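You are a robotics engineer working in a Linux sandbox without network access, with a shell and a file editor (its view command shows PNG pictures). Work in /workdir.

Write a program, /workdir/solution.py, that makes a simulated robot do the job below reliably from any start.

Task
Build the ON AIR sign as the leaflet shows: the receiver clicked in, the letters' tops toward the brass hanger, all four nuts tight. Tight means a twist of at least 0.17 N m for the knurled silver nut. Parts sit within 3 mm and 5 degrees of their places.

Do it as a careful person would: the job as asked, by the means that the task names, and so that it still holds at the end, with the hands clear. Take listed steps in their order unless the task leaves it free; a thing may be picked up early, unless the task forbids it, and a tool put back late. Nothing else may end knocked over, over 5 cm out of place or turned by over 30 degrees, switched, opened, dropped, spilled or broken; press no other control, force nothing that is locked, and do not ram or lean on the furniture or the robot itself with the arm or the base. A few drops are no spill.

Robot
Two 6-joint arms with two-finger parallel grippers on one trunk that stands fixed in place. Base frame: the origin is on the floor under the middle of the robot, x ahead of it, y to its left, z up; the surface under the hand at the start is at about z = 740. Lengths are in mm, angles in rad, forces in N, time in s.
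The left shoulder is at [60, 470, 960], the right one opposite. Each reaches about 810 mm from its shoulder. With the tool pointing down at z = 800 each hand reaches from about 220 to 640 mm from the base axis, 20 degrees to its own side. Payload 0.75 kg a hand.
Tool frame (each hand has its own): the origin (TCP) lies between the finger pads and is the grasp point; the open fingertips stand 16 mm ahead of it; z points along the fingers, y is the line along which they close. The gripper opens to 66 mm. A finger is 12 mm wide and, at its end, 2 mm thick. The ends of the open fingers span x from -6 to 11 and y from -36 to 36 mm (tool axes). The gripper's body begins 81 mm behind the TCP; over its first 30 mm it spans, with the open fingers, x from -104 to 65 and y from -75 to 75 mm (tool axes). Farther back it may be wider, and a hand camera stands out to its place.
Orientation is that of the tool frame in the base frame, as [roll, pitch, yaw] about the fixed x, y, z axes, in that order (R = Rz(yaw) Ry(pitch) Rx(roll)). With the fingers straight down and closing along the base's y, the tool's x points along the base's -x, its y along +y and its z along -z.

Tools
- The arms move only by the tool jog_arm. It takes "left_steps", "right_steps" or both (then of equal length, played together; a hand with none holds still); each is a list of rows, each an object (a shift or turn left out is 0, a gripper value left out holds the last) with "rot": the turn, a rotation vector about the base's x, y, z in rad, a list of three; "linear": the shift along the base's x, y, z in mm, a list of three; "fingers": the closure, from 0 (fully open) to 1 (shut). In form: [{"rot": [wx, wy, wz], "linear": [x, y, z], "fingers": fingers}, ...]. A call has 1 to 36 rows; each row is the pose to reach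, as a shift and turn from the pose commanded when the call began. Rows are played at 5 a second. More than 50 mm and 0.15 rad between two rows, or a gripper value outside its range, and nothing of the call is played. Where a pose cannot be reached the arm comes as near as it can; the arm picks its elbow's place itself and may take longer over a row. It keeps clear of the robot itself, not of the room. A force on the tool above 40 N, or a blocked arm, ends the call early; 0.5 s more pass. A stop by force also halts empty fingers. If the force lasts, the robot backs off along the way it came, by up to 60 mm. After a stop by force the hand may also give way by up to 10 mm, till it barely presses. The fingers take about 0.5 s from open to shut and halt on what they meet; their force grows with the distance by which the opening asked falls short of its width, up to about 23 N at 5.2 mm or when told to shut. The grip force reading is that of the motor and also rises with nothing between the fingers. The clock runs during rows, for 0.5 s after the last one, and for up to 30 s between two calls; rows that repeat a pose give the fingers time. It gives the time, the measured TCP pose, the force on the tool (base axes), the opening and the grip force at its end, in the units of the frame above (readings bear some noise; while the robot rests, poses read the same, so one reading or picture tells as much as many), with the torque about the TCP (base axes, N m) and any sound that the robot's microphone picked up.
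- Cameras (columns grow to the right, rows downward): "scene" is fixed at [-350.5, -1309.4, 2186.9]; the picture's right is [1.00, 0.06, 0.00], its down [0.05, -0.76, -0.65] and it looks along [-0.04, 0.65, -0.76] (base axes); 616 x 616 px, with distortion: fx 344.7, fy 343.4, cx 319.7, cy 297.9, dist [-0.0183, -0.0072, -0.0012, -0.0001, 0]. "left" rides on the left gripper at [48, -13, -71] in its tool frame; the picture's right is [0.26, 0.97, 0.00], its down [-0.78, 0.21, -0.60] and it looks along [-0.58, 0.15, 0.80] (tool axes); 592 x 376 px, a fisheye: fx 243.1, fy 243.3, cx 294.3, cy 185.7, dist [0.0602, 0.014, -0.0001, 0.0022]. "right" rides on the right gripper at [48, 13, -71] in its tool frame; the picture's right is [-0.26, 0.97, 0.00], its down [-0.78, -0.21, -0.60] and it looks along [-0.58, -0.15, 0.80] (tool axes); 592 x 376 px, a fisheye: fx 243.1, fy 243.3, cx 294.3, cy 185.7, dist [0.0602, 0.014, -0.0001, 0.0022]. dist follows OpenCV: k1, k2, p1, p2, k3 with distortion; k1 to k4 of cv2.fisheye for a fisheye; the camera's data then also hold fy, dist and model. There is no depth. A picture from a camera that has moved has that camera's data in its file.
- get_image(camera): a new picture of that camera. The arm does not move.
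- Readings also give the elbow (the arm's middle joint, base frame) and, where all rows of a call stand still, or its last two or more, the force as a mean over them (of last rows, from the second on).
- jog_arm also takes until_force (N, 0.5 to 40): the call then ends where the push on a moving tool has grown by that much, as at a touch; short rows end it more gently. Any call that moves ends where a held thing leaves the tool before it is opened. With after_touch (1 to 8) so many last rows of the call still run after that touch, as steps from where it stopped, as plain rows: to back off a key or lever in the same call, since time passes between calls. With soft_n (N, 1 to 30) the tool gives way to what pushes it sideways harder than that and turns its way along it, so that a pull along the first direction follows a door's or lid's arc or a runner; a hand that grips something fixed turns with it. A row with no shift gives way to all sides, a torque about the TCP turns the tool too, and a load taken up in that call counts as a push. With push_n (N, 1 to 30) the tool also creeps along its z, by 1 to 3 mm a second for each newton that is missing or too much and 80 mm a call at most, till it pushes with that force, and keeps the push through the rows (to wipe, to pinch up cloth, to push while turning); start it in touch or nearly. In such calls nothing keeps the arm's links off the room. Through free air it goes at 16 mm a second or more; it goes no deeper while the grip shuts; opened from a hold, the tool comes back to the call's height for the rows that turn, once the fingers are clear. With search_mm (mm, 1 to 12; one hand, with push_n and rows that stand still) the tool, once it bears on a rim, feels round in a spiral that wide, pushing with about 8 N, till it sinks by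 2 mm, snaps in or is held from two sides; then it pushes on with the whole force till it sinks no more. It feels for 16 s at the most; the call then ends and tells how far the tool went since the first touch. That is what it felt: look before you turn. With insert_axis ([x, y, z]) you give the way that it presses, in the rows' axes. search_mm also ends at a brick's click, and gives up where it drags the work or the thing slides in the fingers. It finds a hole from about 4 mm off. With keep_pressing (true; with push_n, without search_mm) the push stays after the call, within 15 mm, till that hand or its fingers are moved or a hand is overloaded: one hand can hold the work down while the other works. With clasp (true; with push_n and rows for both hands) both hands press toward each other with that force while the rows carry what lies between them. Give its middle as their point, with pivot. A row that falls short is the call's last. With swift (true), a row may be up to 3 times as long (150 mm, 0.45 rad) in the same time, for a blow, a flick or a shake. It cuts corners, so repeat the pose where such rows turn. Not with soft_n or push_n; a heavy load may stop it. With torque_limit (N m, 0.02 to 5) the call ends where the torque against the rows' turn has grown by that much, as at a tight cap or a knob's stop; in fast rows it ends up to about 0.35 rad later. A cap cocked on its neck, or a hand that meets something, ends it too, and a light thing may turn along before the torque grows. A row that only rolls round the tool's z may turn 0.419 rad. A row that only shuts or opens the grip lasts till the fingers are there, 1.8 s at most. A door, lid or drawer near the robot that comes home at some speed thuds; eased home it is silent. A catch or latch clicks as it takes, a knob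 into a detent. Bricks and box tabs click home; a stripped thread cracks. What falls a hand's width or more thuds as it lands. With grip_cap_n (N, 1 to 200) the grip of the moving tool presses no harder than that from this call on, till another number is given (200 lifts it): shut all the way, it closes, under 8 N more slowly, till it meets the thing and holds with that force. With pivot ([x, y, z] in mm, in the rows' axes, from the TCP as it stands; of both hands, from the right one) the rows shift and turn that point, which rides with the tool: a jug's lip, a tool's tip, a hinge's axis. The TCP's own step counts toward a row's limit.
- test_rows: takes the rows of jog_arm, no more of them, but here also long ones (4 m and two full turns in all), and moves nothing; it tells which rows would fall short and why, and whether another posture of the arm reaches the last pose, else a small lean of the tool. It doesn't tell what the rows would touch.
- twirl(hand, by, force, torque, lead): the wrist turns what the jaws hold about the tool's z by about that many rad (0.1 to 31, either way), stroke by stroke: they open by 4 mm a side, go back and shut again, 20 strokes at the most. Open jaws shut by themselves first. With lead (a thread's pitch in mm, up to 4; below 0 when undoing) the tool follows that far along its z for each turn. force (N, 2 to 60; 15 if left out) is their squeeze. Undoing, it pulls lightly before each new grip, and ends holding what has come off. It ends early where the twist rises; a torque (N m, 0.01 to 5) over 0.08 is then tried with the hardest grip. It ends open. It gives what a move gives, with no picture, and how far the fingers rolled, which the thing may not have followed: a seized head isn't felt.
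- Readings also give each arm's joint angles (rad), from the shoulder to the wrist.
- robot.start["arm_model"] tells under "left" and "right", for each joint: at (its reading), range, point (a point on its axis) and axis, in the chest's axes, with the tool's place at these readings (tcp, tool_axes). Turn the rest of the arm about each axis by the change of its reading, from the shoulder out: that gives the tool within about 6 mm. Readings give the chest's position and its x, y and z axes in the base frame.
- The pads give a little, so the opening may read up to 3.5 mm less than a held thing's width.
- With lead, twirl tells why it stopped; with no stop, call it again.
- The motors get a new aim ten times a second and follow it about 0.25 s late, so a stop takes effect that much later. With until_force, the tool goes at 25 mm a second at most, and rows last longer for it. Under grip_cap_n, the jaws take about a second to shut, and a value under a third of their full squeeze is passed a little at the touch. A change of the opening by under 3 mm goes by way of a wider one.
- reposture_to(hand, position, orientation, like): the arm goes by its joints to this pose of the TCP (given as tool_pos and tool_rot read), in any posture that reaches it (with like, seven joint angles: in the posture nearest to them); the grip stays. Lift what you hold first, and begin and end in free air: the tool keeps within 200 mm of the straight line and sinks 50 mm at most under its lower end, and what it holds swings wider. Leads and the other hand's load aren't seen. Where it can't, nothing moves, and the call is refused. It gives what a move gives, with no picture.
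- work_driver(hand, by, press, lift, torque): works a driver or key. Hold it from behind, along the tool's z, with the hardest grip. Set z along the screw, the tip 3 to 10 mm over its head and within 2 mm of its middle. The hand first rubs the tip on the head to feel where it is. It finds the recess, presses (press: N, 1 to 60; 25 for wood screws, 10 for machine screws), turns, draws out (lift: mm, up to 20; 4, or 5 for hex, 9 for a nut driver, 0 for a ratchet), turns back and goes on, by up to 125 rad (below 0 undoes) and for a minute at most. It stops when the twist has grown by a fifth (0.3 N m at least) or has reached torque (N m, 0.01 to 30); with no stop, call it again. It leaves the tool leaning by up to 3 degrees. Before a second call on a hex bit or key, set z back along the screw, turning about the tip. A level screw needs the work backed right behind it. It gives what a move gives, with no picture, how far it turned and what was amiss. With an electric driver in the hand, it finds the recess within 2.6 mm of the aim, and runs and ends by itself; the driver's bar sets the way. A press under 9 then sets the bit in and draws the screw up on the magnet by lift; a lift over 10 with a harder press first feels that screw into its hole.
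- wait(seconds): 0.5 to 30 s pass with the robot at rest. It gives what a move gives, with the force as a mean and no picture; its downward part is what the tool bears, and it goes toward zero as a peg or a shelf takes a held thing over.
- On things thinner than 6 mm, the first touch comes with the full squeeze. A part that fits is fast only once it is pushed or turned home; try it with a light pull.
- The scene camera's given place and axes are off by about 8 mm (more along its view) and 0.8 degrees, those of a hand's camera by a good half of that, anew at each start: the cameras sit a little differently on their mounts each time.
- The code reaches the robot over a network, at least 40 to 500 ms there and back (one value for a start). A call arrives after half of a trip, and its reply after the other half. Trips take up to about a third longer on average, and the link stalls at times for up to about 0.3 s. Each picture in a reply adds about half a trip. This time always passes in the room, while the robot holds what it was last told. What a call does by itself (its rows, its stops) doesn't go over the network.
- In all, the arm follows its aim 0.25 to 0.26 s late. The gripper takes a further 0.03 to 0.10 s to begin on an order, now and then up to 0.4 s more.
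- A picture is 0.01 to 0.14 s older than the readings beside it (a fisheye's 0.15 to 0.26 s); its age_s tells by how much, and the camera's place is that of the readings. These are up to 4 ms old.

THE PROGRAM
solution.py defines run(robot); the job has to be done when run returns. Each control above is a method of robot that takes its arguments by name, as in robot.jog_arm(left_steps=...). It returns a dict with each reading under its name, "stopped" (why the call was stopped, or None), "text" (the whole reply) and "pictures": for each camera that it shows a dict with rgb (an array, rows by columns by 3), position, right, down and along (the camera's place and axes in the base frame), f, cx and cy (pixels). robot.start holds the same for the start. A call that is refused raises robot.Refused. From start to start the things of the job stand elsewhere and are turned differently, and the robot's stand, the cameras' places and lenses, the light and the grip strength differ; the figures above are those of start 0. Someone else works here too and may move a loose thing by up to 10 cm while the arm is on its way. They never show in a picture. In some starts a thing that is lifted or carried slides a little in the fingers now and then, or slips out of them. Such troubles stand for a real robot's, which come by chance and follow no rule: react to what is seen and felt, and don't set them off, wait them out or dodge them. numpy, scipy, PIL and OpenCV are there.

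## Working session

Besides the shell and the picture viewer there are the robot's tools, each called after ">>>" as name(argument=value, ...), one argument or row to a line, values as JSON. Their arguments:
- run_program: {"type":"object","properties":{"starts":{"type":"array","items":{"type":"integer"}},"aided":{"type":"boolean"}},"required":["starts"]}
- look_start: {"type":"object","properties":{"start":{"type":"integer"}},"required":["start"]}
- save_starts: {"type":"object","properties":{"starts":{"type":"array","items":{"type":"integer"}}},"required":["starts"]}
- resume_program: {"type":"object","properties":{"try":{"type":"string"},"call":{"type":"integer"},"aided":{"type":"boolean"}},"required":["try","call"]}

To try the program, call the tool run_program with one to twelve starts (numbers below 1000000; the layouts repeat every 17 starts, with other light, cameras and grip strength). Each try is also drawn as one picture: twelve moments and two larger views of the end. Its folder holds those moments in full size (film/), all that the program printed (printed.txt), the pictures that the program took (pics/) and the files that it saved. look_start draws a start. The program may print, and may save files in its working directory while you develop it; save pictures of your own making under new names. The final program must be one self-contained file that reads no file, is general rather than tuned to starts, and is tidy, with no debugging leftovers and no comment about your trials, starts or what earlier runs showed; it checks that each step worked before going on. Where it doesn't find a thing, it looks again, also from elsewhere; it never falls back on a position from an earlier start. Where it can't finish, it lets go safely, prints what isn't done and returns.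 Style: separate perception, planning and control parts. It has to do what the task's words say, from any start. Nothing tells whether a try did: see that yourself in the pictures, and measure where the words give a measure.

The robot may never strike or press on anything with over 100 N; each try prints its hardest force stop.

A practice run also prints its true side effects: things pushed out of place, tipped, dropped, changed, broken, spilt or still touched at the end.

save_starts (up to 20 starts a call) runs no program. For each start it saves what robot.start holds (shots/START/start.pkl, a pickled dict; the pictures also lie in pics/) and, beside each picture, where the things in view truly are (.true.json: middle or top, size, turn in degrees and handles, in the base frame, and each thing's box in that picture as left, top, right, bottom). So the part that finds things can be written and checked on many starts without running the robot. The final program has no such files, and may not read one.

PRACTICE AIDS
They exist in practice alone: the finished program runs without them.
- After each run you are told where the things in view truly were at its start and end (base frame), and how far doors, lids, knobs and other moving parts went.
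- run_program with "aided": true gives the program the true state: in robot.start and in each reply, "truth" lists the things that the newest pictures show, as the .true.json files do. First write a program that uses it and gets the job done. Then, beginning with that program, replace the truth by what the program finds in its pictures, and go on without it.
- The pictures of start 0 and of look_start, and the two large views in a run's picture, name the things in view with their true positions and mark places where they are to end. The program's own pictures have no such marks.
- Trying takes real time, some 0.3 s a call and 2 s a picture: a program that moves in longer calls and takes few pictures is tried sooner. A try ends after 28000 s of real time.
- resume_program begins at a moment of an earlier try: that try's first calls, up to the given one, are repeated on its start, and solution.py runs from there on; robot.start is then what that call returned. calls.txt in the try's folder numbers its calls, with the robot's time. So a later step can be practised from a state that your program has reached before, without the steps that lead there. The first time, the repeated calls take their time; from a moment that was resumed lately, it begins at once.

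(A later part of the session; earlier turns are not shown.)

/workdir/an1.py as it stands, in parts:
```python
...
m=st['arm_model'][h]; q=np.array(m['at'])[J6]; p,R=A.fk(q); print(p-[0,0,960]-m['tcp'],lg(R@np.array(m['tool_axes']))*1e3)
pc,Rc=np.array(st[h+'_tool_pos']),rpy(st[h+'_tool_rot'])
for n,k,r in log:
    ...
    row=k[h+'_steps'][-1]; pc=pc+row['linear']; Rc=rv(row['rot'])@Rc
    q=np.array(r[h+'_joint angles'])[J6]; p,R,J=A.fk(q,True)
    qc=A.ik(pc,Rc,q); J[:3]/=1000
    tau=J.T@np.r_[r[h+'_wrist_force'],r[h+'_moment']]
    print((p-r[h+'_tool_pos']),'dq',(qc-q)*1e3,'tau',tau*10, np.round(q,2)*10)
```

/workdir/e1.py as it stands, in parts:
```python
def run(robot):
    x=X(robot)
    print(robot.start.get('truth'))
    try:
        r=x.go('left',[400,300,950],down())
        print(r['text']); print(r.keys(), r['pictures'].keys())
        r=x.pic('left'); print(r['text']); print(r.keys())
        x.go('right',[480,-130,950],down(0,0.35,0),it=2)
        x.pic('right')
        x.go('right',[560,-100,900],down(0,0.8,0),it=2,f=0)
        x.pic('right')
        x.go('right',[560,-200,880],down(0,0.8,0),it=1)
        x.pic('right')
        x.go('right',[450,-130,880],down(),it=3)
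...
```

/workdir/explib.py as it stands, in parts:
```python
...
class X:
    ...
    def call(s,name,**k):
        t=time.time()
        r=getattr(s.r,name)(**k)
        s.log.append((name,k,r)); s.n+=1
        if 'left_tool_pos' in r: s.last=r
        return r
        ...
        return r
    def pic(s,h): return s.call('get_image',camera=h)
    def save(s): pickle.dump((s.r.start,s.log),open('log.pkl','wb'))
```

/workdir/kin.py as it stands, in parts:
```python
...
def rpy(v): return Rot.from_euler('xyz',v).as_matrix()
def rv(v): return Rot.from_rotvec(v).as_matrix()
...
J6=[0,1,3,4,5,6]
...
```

>>> run_program(
  starts=[3,6,10,16],
  aided=true,
)

```text
start 3: the program ran to its end; ended at 146 s after 98 calls; force stops 0; side effects: none; picture: runs/003_start3/film.png
truly, at the start (base frame, mm): studded back board middle [457.0, 32.0, 774.0], turned 85.0 degrees; gold frame middle [495.0, 290.0, 757.0], turned -90.0 degrees; lettered clear plate middle [460.0, -316.0, 762.0], turned 33.0 degrees; long silver spacer middle [590.0, 113.0, 752.0], turned 57.0 degrees; short black spacer middle [437.0, 433.0, 747.0], turned -90.0 degrees; long silver spacer middle [600.0, -54.0, 752.0], turned 79.0 degrees; short black spacer middle [292.0, -209.0, 747.0], turned 111.0 degrees; long silver spacer middle [296.0, 287.0, 752.0], turned -16.0 degrees; short black spacer middle [325.0, 32.0, 747.0], turned 73.0 degrees; long silver spacer middle [499.0, -114.0, 752.0], turned 116.0 degrees; short black spacer middle [236.0, -122.0, 747.0], turned 19.0 degrees; white receiver middle [347.0, 211.0, 748.0], turned -40.0 degrees; knurled silver nut middle [271.0, 239.0, 747.0], turned 46.0 degrees; knurled silver nut middle [583.0, 25.0, 747.0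], turned 175.0 degrees; knurled silver nut middle [302.0, 152.0, 747.0], turned 54.0 degrees; knurled silver nut middle [301.0, -295.0, 747.0], turned 124.0 degrees
truly, at the end (base frame, mm): studded back board middle [457.0, 32.0, 774.0], turned 85.0 degrees; gold frame middle [495.0, 290.0, 757.0], turned -90.0 degrees; lettered clear plate middle [460.0, -316.0, 762.0], turned 33.0 degrees; long silver spacer middle [590.0, 113.0, 752.0], turned 57.0 degrees; short black spacer middle [437.0, 433.0, 747.0], turned -90.0 degrees; short black spacer middle [292.0, -209.0, 747.0], turned 111.0 degrees; long silver spacer middle [296.0, 287.0, 752.0], turned -16.0 degrees; short black spacer middle [325.0, 32.0, 747.0], turned 73.0 degrees; long silver spacer middle [499.0, -114.0, 752.0], turned 116.0 degrees; short black spacer middle [236.0, -122.0, 747.0], turned 19.0 degrees; white receiver middle [347.0, 211.0, 748.0], turned -40.0 degrees; knurled silver nut middle [271.0, 239.0, 747.0], turned 46.0 degrees; knurled silver nut middle [583.0, 25.0, 747.0], turned 175.0 degrees; knurled silver nut middle [302.0, 152.0, 747.0], turned 54.0 degrees; knurled silver nut middle [301.0, -295.0, 747.0], turned 124.0 degrees; shipping label middle [458.0, 655.0, 815.0], turned -90.0 degrees
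truly, parts that move: teal mailer right inner wall turns from 90 (shut) to 0 (open) degrees: 0 at the start, 0 to 0 on the way, 0 at the end
 right [472.7 -30.9 866.5] err [ 2.7  1.2 11.4] [ 0.82 -0.26 -1.34] F [-7.6, -6.6, 0.6] t 61.2 None
43 go right [418.1 -21.1 977.9] err [  0.2   1.3 -14.1] [-1.37  1.13  1.13] F [2.6, 3.1, -3.8] t 63.7 None
45 go right [329.2 -36.  946.2] err [-0.2 -1.   8.8] [ 0.78 -0.3   0.57] F [4.6, 8.2, -0.5] t 66.2 None
47 go right [ 491.8 -138.   902.9] err [ 0.3 -1.   6.3] [ 0.8   0.45 -1.57] F [-9.6, -4.7, -0.2] t 69.2 None
49 go right [ 330 -430  980] err [1.  5.1 6.3] [-1.01  0.28  1.18] F [6.6, 1.0, 1.1] t 73.1 None
50 go left [400. 172. 900.] err [-0.1  6.6 -4.7] [ 0.47 -0.29 -0.24] F [-9.8, 7.6, -0.6] t 76.0 None
64 go left [503.5 371.6 961.4] err [ -3.7  -3.7 -11.2] [ 0.07  3.44 -0.33] F [-0.5, -0.5, -4.9] t 93.4 None
66 go left [503.2 336.7 862.3] err [ 1.2  4.2 11.5] [ 0.62 -1.4   0.16] F [-11.2, 2.7, 0.7] t 95.9 None
68 go left [396.3 109.3 921.1] err [ 1.2  2.8 -1.7] [ 0.59 -0.43 -0.34] F [-6.4, 8.1, -1.0] t 99.3 None
70 go left [409.8  72.2 917.8] err [ 3.4  1.1 -1.1] [ 0.3  -0.22 -0.01] F [-8.3, 10.6, -1.9] t 101.4 None
72 go left [409.3  86.2 980.5] err [  1.   -1.3 -11.6] [1.07 0.72 0.42] F [0.2, 0.4, -4.5] t 103.6 None
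74 go left [456.  278.5 864.7] err [-3.2 -6.6 18.9] [-1.95 -1.23  0.01] F [-1.4, 0.2, 3.4] t 106.8 None
76 go left [459.3 302.6 912.4] err [-1.5  0.3 -8.8] [ 1.02  1.22 -0.87] F [8.8, -5.4, -1.7] t 109.3 None
78 go left [373.9  46.5 913.8] err [0.2 3.8 2.3] [ 0.07 -0.7   0.23] F [-6.9, 10.8, -1.5] t 112.7 None
80 go left [404.7 411.6 900.4] err [-2.9 -5.3  3.2] [-0.48  0.59  0.97] F [-7.5, -2.5, 0.7] t 116.9 None
82 go left [369.6   4.4 908.4] err [ 4.7  6.7 -1.7] [ 2.14 -0.04 -0.43] F [-7.8, 12.9, -0.9] t 121.4 None
84 go left [469.4 142.5 970.4] err [ 0.3 -1.9 -2.3] [0.22 0.46 1.28] F [-2.4, 1.2, -0.1] t 124.2 None
86 go left [364.8  32.8 898.3] err [ 1.3 -4.   5.3] [-0.42 -0.74 -1.26] F [0.6, -0.9, 3.7] t 127.0 None
88 go left [325.1  29.1 950.3] err [  1.8   2.3 -10.9] [1.62 0.44 0.21] F [6.8, -10.5, -1.5] t 129.2 None
90 go left [434.8 256.1 864.8] err [-4.9 -1.7 13.9] [-1.54 -0.6  -0.28] F [-0.8, -0.9, 3.0] t 132.7 None
92 go left [390.  334.7 933. ] err [ 1.3 -1.6 -4.3] [ 0.66  0.69 -0.28] F [7.8, -3.2, -0.8] t 135.2 None
94 go left [464.1  40.9 993. ] err [ 1.2  4.  -6.3] [ 0.68 -0.41  0.9 ] F [-12.6, 12.6, -4.9] t 139.0 None
96 go left [468.3 336.9 961.6] err [ 0.2 -2.1  2.3] [-0.45  0.69  0.25] F [10.7, -2.6, -0.1] t 142.7 None
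98 go left [330 430 980] err [ 0.7 -2.9  5.5] [-1.8   1.33 -0.47] F [7.8, -2.9, 1.2] t 146.1 None

start 6: the program ran to its end; ended at 151 s after 98 calls; force stops 0; side effects: none; picture: runs/003_start6/film.png
truly, at the start (base frame, mm): studded back board middle [418.0, -42.0, 774.0], turned -83.0 degrees; gold frame middle [495.0, 240.0, 757.0], turned -90.0 degrees; lettered clear plate middle [432.0, -396.0, 759.0], turned 87.0 degrees; long silver spacer middle [555.0, -24.0, 752.0], turned 22.0 degrees; short black spacer middle [254.0, 118.0, 747.0], turned 169.0 degrees; long silver spacer middle [543.0, -169.0, 752.0], turned 105.0 degrees; short black spacer middle [487.0, -193.0, 747.0], turned 16.0 degrees; long silver spacer middle [292.0, -40.0, 752.0], turned -114.0 degrees; short black spacer middle [334.0, 217.0, 747.0], turned 94.0 degrees; long silver spacer middle [294.0, -451.0, 752.0], turned 52.0 degrees; short black spacer middle [341.0, -201.0, 747.0], turned -171.0 degrees; white receiver middle [274.0, 24.0, 748.0], turned -11.0 degrees; knurled silver nut middle [320.0, 372.0, 747.0], turned 48.0 degrees; knurled silver nut middle [250.0, -102.0, 747.0], turned 139.0 degrees; knurled silver nut middle [299.0, 275.0, 747.0], turned 126.0 degrees; knurled silver nut middle [248.0, -337.0, 747.0], turned -118.0 degrees
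truly, at the end (base frame, mm): studded back board middle [418.0, -42.0, 774.0], turned -83.0 degrees; gold frame middle [495.0, 240.0, 757.0], turned -90.0 degrees; lettered clear plate middle [432.0, -396.0, 759.0], turned 87.0 degrees; long silver spacer middle [555.0, -24.0, 752.0], turned 22.0 degrees; short black spacer middle [254.0, 118.0, 747.0], turned 169.0 degrees; long silver spacer middle [292.0, -40.0, 752.0], turned -114.0 degrees; short black spacer middle [334.0, 217.0, 747.0], turned 94.0 degrees; long silver spacer middle [294.0, -451.0, 752.0], turned 52.0 degrees; short black spacer middle [341.0, -201.0, 747.0], turned -171.0 degrees; white receiver middle [274.0, 24.0, 748.0], turned -11.0 degrees; knurled silver nut middle [320.0, 372.0, 747.0], turned 48.0 degrees; knurled silver nut middle [250.0, -102.0, 747.0], turned 139.0 degrees; knurled silver nut middle [299.0, 275.0, 747.0], turned 126.0 degrees; knurled silver nut middle [248.0, -337.0, 747.0], turned -118.0 degrees; shipping label middle [458.0, 605.0, 815.0], turned -90.0 degrees; label feeder middle [496.0, 605.0, 777.0], turned -90.0 degrees
ight [ 447.7 -458.9  866.5] err [-3.1  2.7  4.8] [ 1.28  0.63 -0.24] F [-9.7, 2.1, 1.4] t 61.9 None
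43 go right [379.1 -95.1 977.9] err [ 3.2 -2.9 -3.1] [-1.07 -0.25  0.28] F [-6.5, -8.6, -2.6] t 66.1 None
45 go right [ 290.2 -110.   946.2] err [ 2.1  2.6 -1.8] [-0.15  0.07  0.33] F [3.9, 9.2, -1.0] t 68.6 None
47 go right [ 411.2 -383.8  964. ] err [-2.8  0.2  4.3] [ 1.18  0.53 -0.46] F [-8.7, -1.6, -2.6] t 72.5 None
49 go right [ 330 -430  980] err [4.2 2.3 1.5] [-1.47  0.91  0.5 ] F [6.1, 1.0, 0.1] t 76.3 None
50 go left [400. 172. 900.] err [ 0.4  3.3 -3.4] [ 0.36 -0.29 -0.32] F [-7.8, 7.2, 0.1] t 79.3 None
64 go left [429.5  47.  969.2] err [ 2.2  1.3 -4.2] [0.39 1.91 0.29] F [-7.6, 7.3, -1.4] t 96.9 None
66 go left [311.3  -0.  898.5] err [-1.9 -4.1  6.6] [-0.03 -0.72 -2.02] F [0.0, -0.3, 3.7] t 99.8 None
68 go left [420.6  13.4 927.9] err [ 1.9  4.7 -5.2] [1.12 0.46 1.59] F [-10.7, 12.7, -1.8] t 102.4 None
70 go left [434.3 317.3 921.1] err [-0.6 -3.7  0.4] [-0.3   0.66 -0.99] F [7.0, -3.1, -0.7] t 106.1 None
72 go left [386.9  95.2 942.1] err [-1.2  3.9  3.1] [ 0.96 -0.78  0.36] F [-5.9, 7.2, -0.8] t 109.3 None
74 go left [370.8  -1.8 917.8] err [-0.6 -1.7 -3.9] [-0.08  0.09 -0.73] F [-7.8, 13.1, -2.0] t 111.7 None
76 go left [447.3 294.2 980.5] err [ 3.3 -2.6 -0.3] [-0.47  0.7   0.37] F [8.7, -4.9, -0.2] t 115.6 None
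78 go left [459.3 252.6 912.4] err [-2.4  1.8  7.1] [-0.18 -1.03 -0.13] F [-1.0, 1.1, 2.4] t 117.8 None
80 go left [334.9 -27.5 913.8] err [-0.1  2.6 -5.7] [ 1.12  0.2  -0.05] F [-5.4, 14.8, -1.1] t 121.7 None
82 go left [281.9 -63.7 943.3] err [ 2.5 -2.  -2.3] [ 1.59 -0.71  0.62] F [-1.3, 8.0, 0.4] t 125.3 None
84 go left [461.8 212.2 927.3] err [-3.3 -0.9 -2.1] [-0.34  0.57  0.71] F [-1.1, 0.4, -2.3] t 129.4 None
86 go left [430.4  68.5 970.4] err [-0.2  2.8  4.3] [ 0.32 -0.42  0.57] F [-10.5, 9.1, -2.5] t 132.2 None
88 go left [402.8 240.8 898.3] err [-2.5 -4.2 -1.7] [ 0.05  0.65 -0.96] F [6.8, -4.9, -1.8] t 135.3 None
90 go left [363.1 237.1 950.3] err [ 2.3 -0.9  2.6] [ 0.08 -0.38  0.46] F [5.5, -5.1, 0.6] t 137.6 None
92 go left [363.9 -26.9 885.8] err [ 1.6  6.7 -2.5] [ 0.45 -0.62  0.11] F [-8.0, 11.1, -1.0] t 141.2 None
94 go left [502.1 248.9 993. ] err [  0.3  -4.6 -10.2] [-0.    1.64  0.73] F [0.7, -0.3, -3.5] t 145.1 None
96 go left [499.1 153.1 927.2] err [-1.2  0.1 13. ] [-0.25 -1.1  -1.09] F [-12.0, 8.8, -2.8] t 147.5 None
98 go left [330 430 980] err [ 1.4 -1.   3.5] [-1.18  0.91  0.5 ] F [6.6, -1.7, 0.6] t 151.0 None

start 10: the program ran to its end; ended at 134 s after 98 calls; force stops 0; side effects: none; picture: runs/003_start10/film.png
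truly, at the start (base frame, mm): studded back board middle [433.0, 74.0, 774.0], turned -84.0 degrees; gold frame middle [495.0, 340.0, 757.0], turned -90.0 degrees; lettered clear plate middle [412.0, -294.0, 760.0], turned -179.0 degrees; long silver spacer middle [261.0, 402.0, 752.0], turned -18.0 degrees; long silver spacer middle [291.0, -127.0, 752.0], turned 4.0 degrees; short black spacer middle [516.0, -73.0, 747.0], turned 56.0 degrees; long silver spacer middle [236.0, 248.0, 752.0], turned 109.0 degrees; short black spacer middle [388.0, 279.0, 747.0], turned -43.0 degrees; long silver spacer middle [561.0, 9.0, 752.0], turned 155.0 degrees; short black spacer middle [361.0, -280.0, 747.0], turned -69.0 degrees; white receiver middle [281.0, -41.0, 748.0], turned -26.0 degrees; knurled silver nut middle [331.0, 214.0, 747.0], turned 91.0 degrees; knurled silver nut middle [595.0, -54.0, 747.0], turned -137.0 degrees; knurled silver nut middle [295.0, 157.0, 747.0], turned 147.0 degrees; knurled silver nut middle [355.0, -181.0, 747.0], turned 176.0 degrees; studio sign leaflet middle [746.0, 129.0, 873.0], turned -85.0 degrees
truly, at the end (base frame, mm): studded back board middle [433.0, 74.0, 774.0], turned -84.0 degrees; gold frame middle [495.0, 340.0, 757.0], turned -90.0 degrees; lettered clear plate middle [412.0, -294.0, 760.0], turned -179.0 degrees; long silver spacer middle [261.0, 402.0, 752.0], turned -18.0 degrees; short black spacer middle [568.0, 123.0, 747.0], turned -167.0 degrees; long silver spacer middle [291.0, -127.0, 752.0], turned 4.0 degrees; short black spacer middle [516.0, -73.0, 747.0], turned 56.0 degrees; long silver spacer middle [236.0, 248.0, 752.0], turned 109.0 degrees; short black spacer middle [388.0, 279.0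, 747.0], turned -43.0 degrees; long silver spacer middle [561.0, 9.0, 752.0], turned 155.0 degrees; short black spacer middle [361.0, -280.0, 747.0], turned -69.0 degrees; white receiver middle [281.0, -41.0, 748.0], turned -26.0 degrees; knurled silver nut middle [595.0, -54.0, 747.0], turned -137.0 degrees; knurled silver nut middle [295.0, 157.0, 747.0], turned 147.0 degrees; knurled silver nut middle [355.0, -181.0, 747.0], turned 176.0 degrees; shipping label middle [458.0, 705.0, 815.0], turned -90.0 degrees
0.2] t 54.1 None
41 go right [ 314.3 -296.5  953.2] err [3.2 1.1 6.6] [-0.04  0.54  0.99] F [6.2, 4.4, 0.3] t 57.8 None
43 go right [394.1  20.9 977.9] err [ 2.1 -3.7 -5.4] [-0.55 -0.24 -0.91] F [-9.1, -15.0, -3.9] t 61.4 None
45 go right [305.2   6.  946.2] err [-1.6  3.8 -7.4] [-0.74  0.57  1.19] F [3.9, 11.6, 0.6] t 63.5 None
47 go right [467.8 -96.  902.9] err [-4.7 -2.7  8.5] [ 0.69  0.61 -1.61] F [-9.6, -6.0, -0.1] t 66.2 None
49 go right [ 330 -430  980] err [5.2 5.5 5. ] [-0.89 -0.24  1.29] F [6.5, 1.7, 0.2] t 69.7 None
50 go left [400. 172. 900.] err [ 0.7  4.5 -2.6] [ 0.69 -0.11  0.11] F [-8.9, 7.5, 0.1] t 72.5 None
64 go left [437.7 426.6 912.8] err [-1.2 -5.2 -1.9] [-0.96  1.56 -0.8 ] F [6.6, -1.3, -0.6] t 88.1 None
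66 go left [466.7 112.5 971.5] err [ 1.5  4.7 -1.1] [ 0.79 -0.31 -0.5 ] F [-12.6, 10.7, -3.7] t 91.6 None
68 go left [429.6 153.  981.2] err [ 1.7 -4.  -6.4] [0.91 0.24 0.04] F [12.5, -8.9, 1.9] t 93.5 None
70 go left [324.3  97.9 937.5] err [0.5 3.2 2.3] [ 0.24 -0.23 -0.67] F [5.0, -9.5, -0.3] t 95.8 None
72 go left [439.2 334.3 966.4] err [-5.1 -2.1  7. ] [-1.29 -0.24  0.02] F [-8.2, 3.3, -1.7] t 98.9 None
74 go left [414.9 122.4 863.3] err [ 1.1  6.8 -0.9] [ 1.   -0.05  0.37] F [-6.8, 8.1, 1.1] t 101.8 None
76 go left [518.4 373.  951.9] err [-0.1 -6.6  0.1] [-0.88  0.21  0.22] F [-12.2, 2.4, -1.7] t 105.2 None
78 go left [483.7 373.8 978.7] err [ 3.2 -1.5 -5.5] [ 0.44  0.51 -0.21] F [11.1, -2.0, 0.2] t 107.1 None
80 go left [475.  308.  903.3] err [-2.1  2.1  7.9] [ 0.08 -0.91 -0.73] F [-2.7, 1.6, 2.6] t 109.2 None
82 go left [380.9  83.8 974.8] err [ 0.6  2.8 -4. ] [0.91 0.18 0.38] F [-7.0, 9.9, -2.3] t 112.3 None
84 go left [420.4 315.8 868.8] err [-1.9 -4.3 -0.4] [-0.26  0.12 -0.02] F [6.3, -4.1, -2.4] t 115.5 None
86 go left [464.9 274.9 939.5] err [2.4 4.1 2.3] [ 0.1  -0.38  0.07] F [-11.4, 7.2, -2.5] t 117.6 None
88 go left [437.1 357.7 920. ] err [-1.8 -3.6 -1.5] [ 0.14  0.3  -0.25] F [7.7, -3.5, -0.8] t 119.9 None
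90 go left [393.3  70.8 876. ] err [1.2 6.1 1.4] [ 0.9  -0.65 -0.2 ] F [-7.2, 10.2, -0.6] t 123.2 None
92 go left [423.   58.2 971.4] err [-2.  -5.4 -3.3] [ 1.08 -0.82  0.01] F [-8.5, 8.5, -2.8] t 125.9 None
94 go left [462.5 103.2 961.9] err [ 3.3 -0.3 -8.2] [0.57 1.26 1.05] F [11.9, -10.1, 0.8] t 127.8 None
96 go left [403.8  34.5 902.9] err [-3.   1.8  9.7] [-0.59 -0.84 -1.72] F [-10.6, 14.2, -2.8] t 130.0 None
98 go left [330 430 980] err [ 3.3 -3.9  5.3] [-0.84  1.08  0.79] F [5.3, -2.0, 0.2] t 133.7 None

start 16: the program ran to its end; ended at 186 s after 98 calls; force stops 0; side effects: none; picture: runs/003_start16/film.png
truly, at the start (base frame, mm): studded back board middle [482.0, 72.0, 774.0], turned 89.0 degrees; gold frame middle [545.0, 290.0, 757.0], turned -90.0 degrees; lettered clear plate middle [453.0, -338.0, 759.0], turned 86.0 degrees; long silver spacer middle [374.0, 232.0, 752.0], turned 131.0 degrees; short black spacer middle [609.0, 149.0, 747.0], turned 39.0 degrees; long silver spacer middle [462.0, -69.0, 752.0], turned 163.0 degrees; short black spacer middle [679.0, -188.0, 747.0], turned 179.0 degrees; long silver spacer middle [346.0, -16.0, 752.0], turned 5.0 degrees; short black spacer middle [415.0, 228.0, 747.0], turned 9.0 degrees; long silver spacer middle [335.0, 40.0, 752.0], turned 54.0 degrees; short black spacer middle [332.0, -77.0, 747.0], turned -120.0 degrees; white receiver middle [331.0, 97.0, 748.0], turned -90.0 degrees; knurled silver nut middle [324.0, 234.0, 747.0], turned -44.0 degrees; knurled silver nut middle [295.0, -18.0, 747.0], turned -161.0 degrees; knurled silver nut middle [423.0, 363.0, 747.0], turned 135.0 degrees; knurled silver nut middle [326.0, -145.0, 747.0], turned 87.0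 degrees
truly, at the end (base frame, mm): studded back board middle [482.0, 72.0, 774.0], turned 89.0 degrees; gold frame middle [545.0, 290.0, 757.0], turned -90.0 degrees; lettered clear plate middle [453.0, -338.0, 759.0], turned 86.0 degrees; long silver spacer middle [374.0, 232.0, 752.0], turned 131.0 degrees; short black spacer middle [609.0, 149.0, 747.0], turned 39.0 degrees; long silver spacer middle [462.0, -69.0, 752.0], turned 163.0 degrees; long silver spacer middle [346.0, -16.0, 752.0], turned 5.0 degrees; short black spacer middle [415.0, 228.0, 747.0], turned 9.0 degrees; long silver spacer middle [335.0, 40.0, 752.0], turned 54.0 degrees; short black spacer middle [332.0, -77.0, 747.0], turned -120.0 degrees; white receiver middle [331.0, 97.0, 748.0], turned -90.0 degrees; knurled silver nut middle [324.0, 234.0, 747.0], turned -44.0 degrees; knurled silver nut middle [295.0, -18.0, 747.0], turned -161.0 degrees; knurled silver nut middle [326.0, -145.0, 747.0], turned 87.0 degrees; shipping label middle [508.0, 655.0, 815.0], turned -90.0 degrees; label feeder middle [546.0, 655.0, 777.0], turned -90.0 degrees
o right [ 493.6 -391.2  892. ] err [-1.5  4.4  4.6] [ 1.1   0.18 -1.04] F [-10.2, -0.2, 0.5] t 81.8 None
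43 go right [476.2 -69.1 869. ] err [-0.8 -5.2 -4.4] [-1.09  0.17  0.13] F [-7.4, -6.0, 1.8] t 86.4 None
45 go right [354.2   4.  946.2] err [2.7 0.4 0.8] [-0.43 -0.33  0.69] F [-4.3, -9.6, -1.6] t 90.0 None
47 go right [516.8 -98.  902.9] err [-0.7  0.6 -1.7] [ 0.11  0.61 -1.39] F [-12.2, -7.8, -0.6] t 93.7 None
49 go right [ 330 -430  980] err [1.8 6.3 7.4] [-0.89 -0.24  1.58] F [5.5, 0.6, 0.1] t 98.3 None
50 go left [400. 172. 900.] err [-0.5  5.  -2.9] [ 0.69 -0.29 -0.01] F [-8.7, 7.2, -0.6] t 101.5 None
64 go left [541.  366.9 906.1] err [-3.3 -3.2 -1.7] [-0.35  2.28 -0.85] F [-10.6, -0.7, 0.6] t 123.9 None
66 go left [410.6  48.6 937.3] err [ 4.1  2.7 -1.8] [ 0.79 -0.16 -0.95] F [-9.7, 13.9, -3.8] t 128.6 None
68 go left [449.3 120.7 922.7] err [-0.3 -1.9 -7.6] [ 0.99 -0.13  0.15] F [12.1, -11.8, 0.3] t 131.5 None
70 go left [530.5 324.  961.5] err [-2.2  0.7  0.6] [-0.3   1.17  0.52] F [-1.8, 0.1, -3.5] t 135.5 None
72 go left [414.9 140.1 877.3] err [ 2.1  0.6 12.6] [-0.36 -1.9   0.1 ] F [3.3, -1.9, 3.5] t 139.4 None
74 go left [483.7 336.8 894.6] err [-2.  -3.3 -5.4] [-0.52  0.99 -0.08] F [8.2, -3.8, -1.7] t 143.2 None
76 go left [505.4 329.7 867.4] err [-1.9  5.9  3.1] [ 0.37 -0.51 -0.16] F [-9.6, 2.9, 0.3] t 146.5 None
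78 go left [439.2 117.9 919.9] err [ 2.9 -0.9 -2.1] [ 0.86 -0.05 -0.42] F [-5.8, 5.8, 0.5] t 150.5 None
80 go left [449.6 127.7 979.5] err [ 2.7 -4.2 -7.5] [0.91 0.14 0.45] F [12.1, -7.9, 0.9] t 153.6 None
82 go left [352.  264.2 876. ] err [-0.3  3.7 10.4] [-0.2  -0.2  -1.05] F [4.5, -3.1, -2.2] t 157.3 None
84 go left [380.8 117.3 934.5] err [-4.7 -1.3 -2.2] [ 0.21 -0.02  0.31] F [-6.3, 6.6, -0.9] t 160.8 None
86 go left [507.9 263.5 916.5] err [ 0.4 -0.6 -0. ] [-0.32  0.16  0.41] F [-10.2, 3.9, -1.2] t 164.6 None
88 go left [504.3 251.8 871.9] err [ 2.6  2.6 -7. ] [ 0.92  0.62 -0.15] F [9.8, -4.7, -2.5] t 167.5 None
90 go left [330.1  90.2 933.1] err [ 0.8  1.6 -2.2] [ 1.41 -0.81  0.62] F [2.2, -0.9, -5.1] t 171.6 None
92 go left [440.2  60.  896.3] err [-1.5 -3.   7.7] [-0.21 -1.12 -0.1 ] F [-12.4, 12.8, -2.2] t 174.9 None
94 go left [452.4  81.4 972.8] err [ 1.3 -3.5 -9.1] [0.9  0.58 0.54] F [12.5, -9.9, 1.9] t 178.1 None
96 go left [536.5 209.  973.2] err [-0.6  2.8  9.9] [-0.52 -0.47 -0.19] F [-16.0, 8.6, -4.8] t 181.6 None
98 go left [330 430 980] err [ 1.5 -4.6  5.3] [-1.41  1.32 -0.19] F [6.2, -2.1, 2.6] t 185.7 None
```

```bash
cd /workdir; cat > data.py <<'E'
import pickle, numpy as np, cv2
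from kin import *
def load(run):
    st,log=pickle.load(open(f'runs/{run}/log.pkl','rb')); last=st; out=[]
    for n,k,r in log:
        if 'left_tool_pos' in r: last=r
        if n=='get_image':
            h=k['camera']; p=r['pictures'][h]
            if h=='scene': continue
            out.append(dict(h=h,rgb=p['rgb'],pos=np.array(p['position']),R=np.c_[p['right'],p['down'],p['along']],q=np.array(last[h+'_joint angles'])[J6],gap=last[h+'_finger_gap'],
               tp=np.array(last[h+'_tool_pos']),tR=rpy(last[h+'_tool_rot']),F=np.r_[last[h+'_wrist_force'],last[h+'_moment']],truth=r.get('truth'),run=run))
    return st,out
def grid(ims,out,cols,scale=1,rot=True):
    ims=[cv2.resize(np.ascontiguousarray(i[::-1,::-1] if rot else i),None,fx=scale,fy=scale,interpolation=cv2.INTER_CUBIC) for i in ims]
    h=max(i.shape[0] for i in ims); w=max(i.shape[1] for i in ims)
    M=np.zeros(((len(ims)+cols-1)//cols*h,cols*w,3),np.uint8)
    for k,i in enumerate(ims):
        M[k//cols*h:k//cols*h+i.shape[0],k%cols*w:k%cols*w+i.shape[1]]=i
        cv2.putText(M,str(k),(k%cols*w+3,k//cols*h+14),0,0.5,(255,255,0),1)
    cv2.imwrite(out,M[:,:,::-1])
E
python3 - <<'E'
from data import *
st,V=load('003_start6')
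g=lambda im:(255*(im/255.)**0.55).astype(np.uint8)
grid([g(V[i]['rgb']) for i in (0,3,5,22,25,27)],'tmp/a.png',2,1.5,False)
print([v['gap'] for v in V[:6]])
E
```

```text
[65.9, 46.0, 26.0, 16.0, 8.0, 0.0]
```

View /workdir/tmp/a.png

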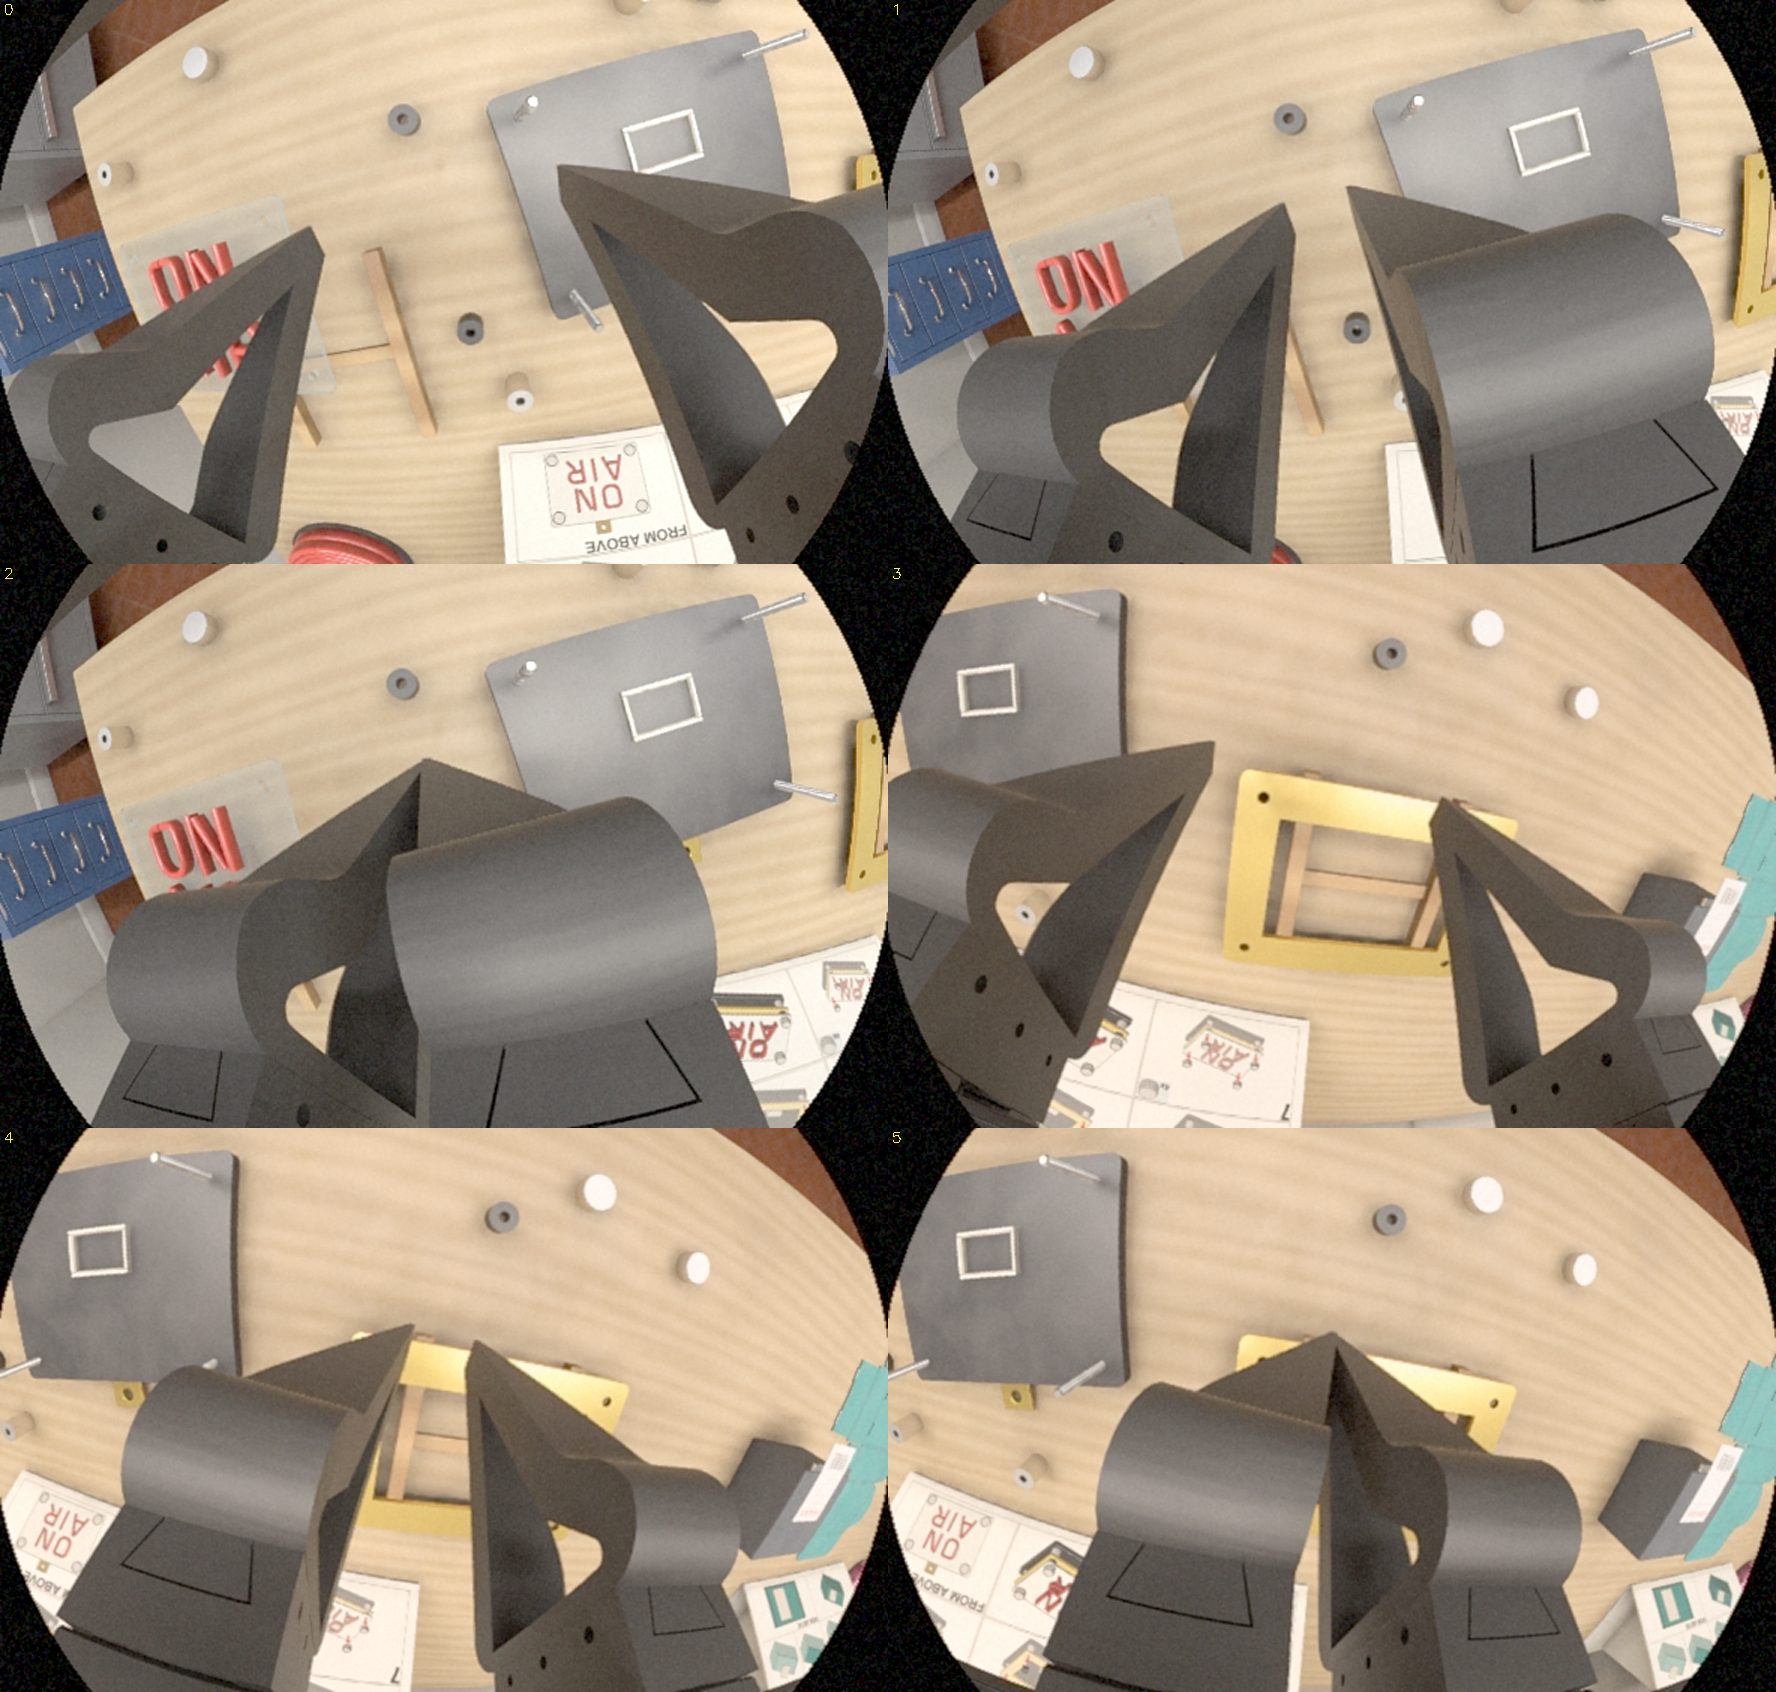

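```bash
cd /workdir; cat >> data.py <<'E'
K0=np.array([243.1,243.3,294.3,185.7,0.0602,0.014,-0.0001,0.0022])
def proj(X,K=K0):
    r=np.hypot(X[...,0],X[...,1])+1e-12; th=np.arctan2(r,X[...,2]); t2=th*th
    d=th*(1+t2*(K[4]+t2*(K[5]+t2*(K[6]+t2*K[7]))))/r
    return np.stack([K[0]*d*X[...,0]+K[2],K[1]*d*X[...,1]+K[3]],-1)
def unproj(uv,K=K0):
    uv=np.asarray(uv,float); x=(uv[...,0]-K[2])/K[0]; y=(uv[...,1]-K[3])/K[1]; d=np.hypot(x,y)+1e-12; th=d.copy()
    for i in range(12): t2=th*th; th=d/(1+t2*(K[4]+t2*(K[5]+t2*(K[6]+t2*K[7]))))
    return np.stack([np.sin(th)*x/d,np.sin(th)*y/d,np.cos(th)],-1)
def mount(h):
    s=-1 if h=='left' else 1
    return np.array([48,13*s,-71.]), rv(np.radians([-31.15,-23.97,72.42] if s<0 else [-25.71,-33.37,100.79]))
def shot(s,h):
    d=pickle.load(open(f'shots/{s}/start.pkl','rb')); p=d['pictures'][h]
    return dict(h=h,rgb=p['rgb'],pos=np.array(p['position']),R=np.c_[p['right'],p['down'],p['along']],q=np.array(d[h+'_joint angles'])[J6],gap=d[h+'_finger_gap'],tp=np.array(d[h+'_tool_pos']),tR=rpy(d[h+'_tool_rot']),run=f's{s}')
def ortho(rgb,pos,R,X,K=K0):
    uv=proj((X-pos)@R,K).astype(np.float32)
    return cv2.remap(rgb,uv[...,0],uv[...,1],cv2.INTER_CUBIC)
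E
python3 - <<'E'
from data import *
g=lambda im:(255*(im/255.)**0.5).astype(np.uint8)
xs=np.arange(-45,45,0.2); zs=np.arange(-85,25,0.2)
ims=[]
for h in ('left','right'):
    p,R=mount(h)
    for y in (-33,33):
        X=np.stack(np.broadcast_arrays(xs[None,:],y,zs[:,None]),-1)
        acc=[]
        for s in (1,6):
            im=g(ortho(shot(s,h)['rgb'],p,R,X))
            for v in range(-40,41,10): im[:,int((v+45)*5)]=(0,160,0) if v else (255,0,0)
            for v in range(-80,21,10): im[int((v+85)*5)]=(0,160,0) if v else (255,0,0)
            ims.append(im)
grid(ims[::2]+ims[1::2],'tmp/a.png',4,0.9,False)
# image circle per start
for s in range(0,17,2):
  for h in ('left','right'):
    im=shot(s,h)['rgb'].astype(float).mean(2)
    pts=[]
    for v in range(5,150,3):
        row=cv2.GaussianBlur(im[v-1:v+2].mean(0)[None],(0,0),0.8)[0]
        for sg in (1,-1):
            r=row[::sg]; k=np.argmax(r>12)
            if k>3 and r[k+4]>40:
                t=r[k+4]/2; k2=np.argmax(r>t); u=k2-(r[k2]-t)/(r[k2]-r[k2-1]); pts.append((u if sg>0 else 591-u,v))
    pts=np.array(pts)
    from scipy.optimize import least_squares
    o=least_squares(lambda c:np.hypot(*(pts-c[:2]).T)-c[2],[294,185,300],loss='cauchy',f_scale=.5)
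    print(s,h,o.x.round(1),len(pts),np.median(abs(o.fun)).round(2),end=' | ')
  print()
E
```

```text
0 left [294.2 185.3 300.4] 72 0.11 | 0 right [294.4 185.1 300.5] 71 0.1 | 
2 left [294.3 185.2 300.3] 73 0.08 | 2 right [294.5 185.4 301.1] 56 0.12 | 
4 left [294.3 185.6 300.3] 39 0.1 | 4 right [294.3 185.5 300.6] 56 0.09 | 
6 left [294.2 185.7 300.7] 71 0.1 | 6 right [294.4 185.3 300.5] 72 0.09 | 
8 left [294.2 185.6 300.7] 70 0.11 | 8 right [294.4 184.9 300.4] 62 0.07 | 
10 left [294.3 185.  300.4] 72 0.08 | 10 right [294.5 184.2 300.3] 56 0.12 | 
12 left [294.2 185.5 300.6] 70 0.07 | 12 right [294.4 185.3 300.5] 66 0.09 | 
14 left [294.2 185.2 300.6] 50 0.1 | 14 right [294.3 184.8 300.2] 58 0.1 | 
16 left [294.3 185.2 300.4] 72 0.09 | 16 right [294.5 185.  300.8] 70 0.1 | 
```

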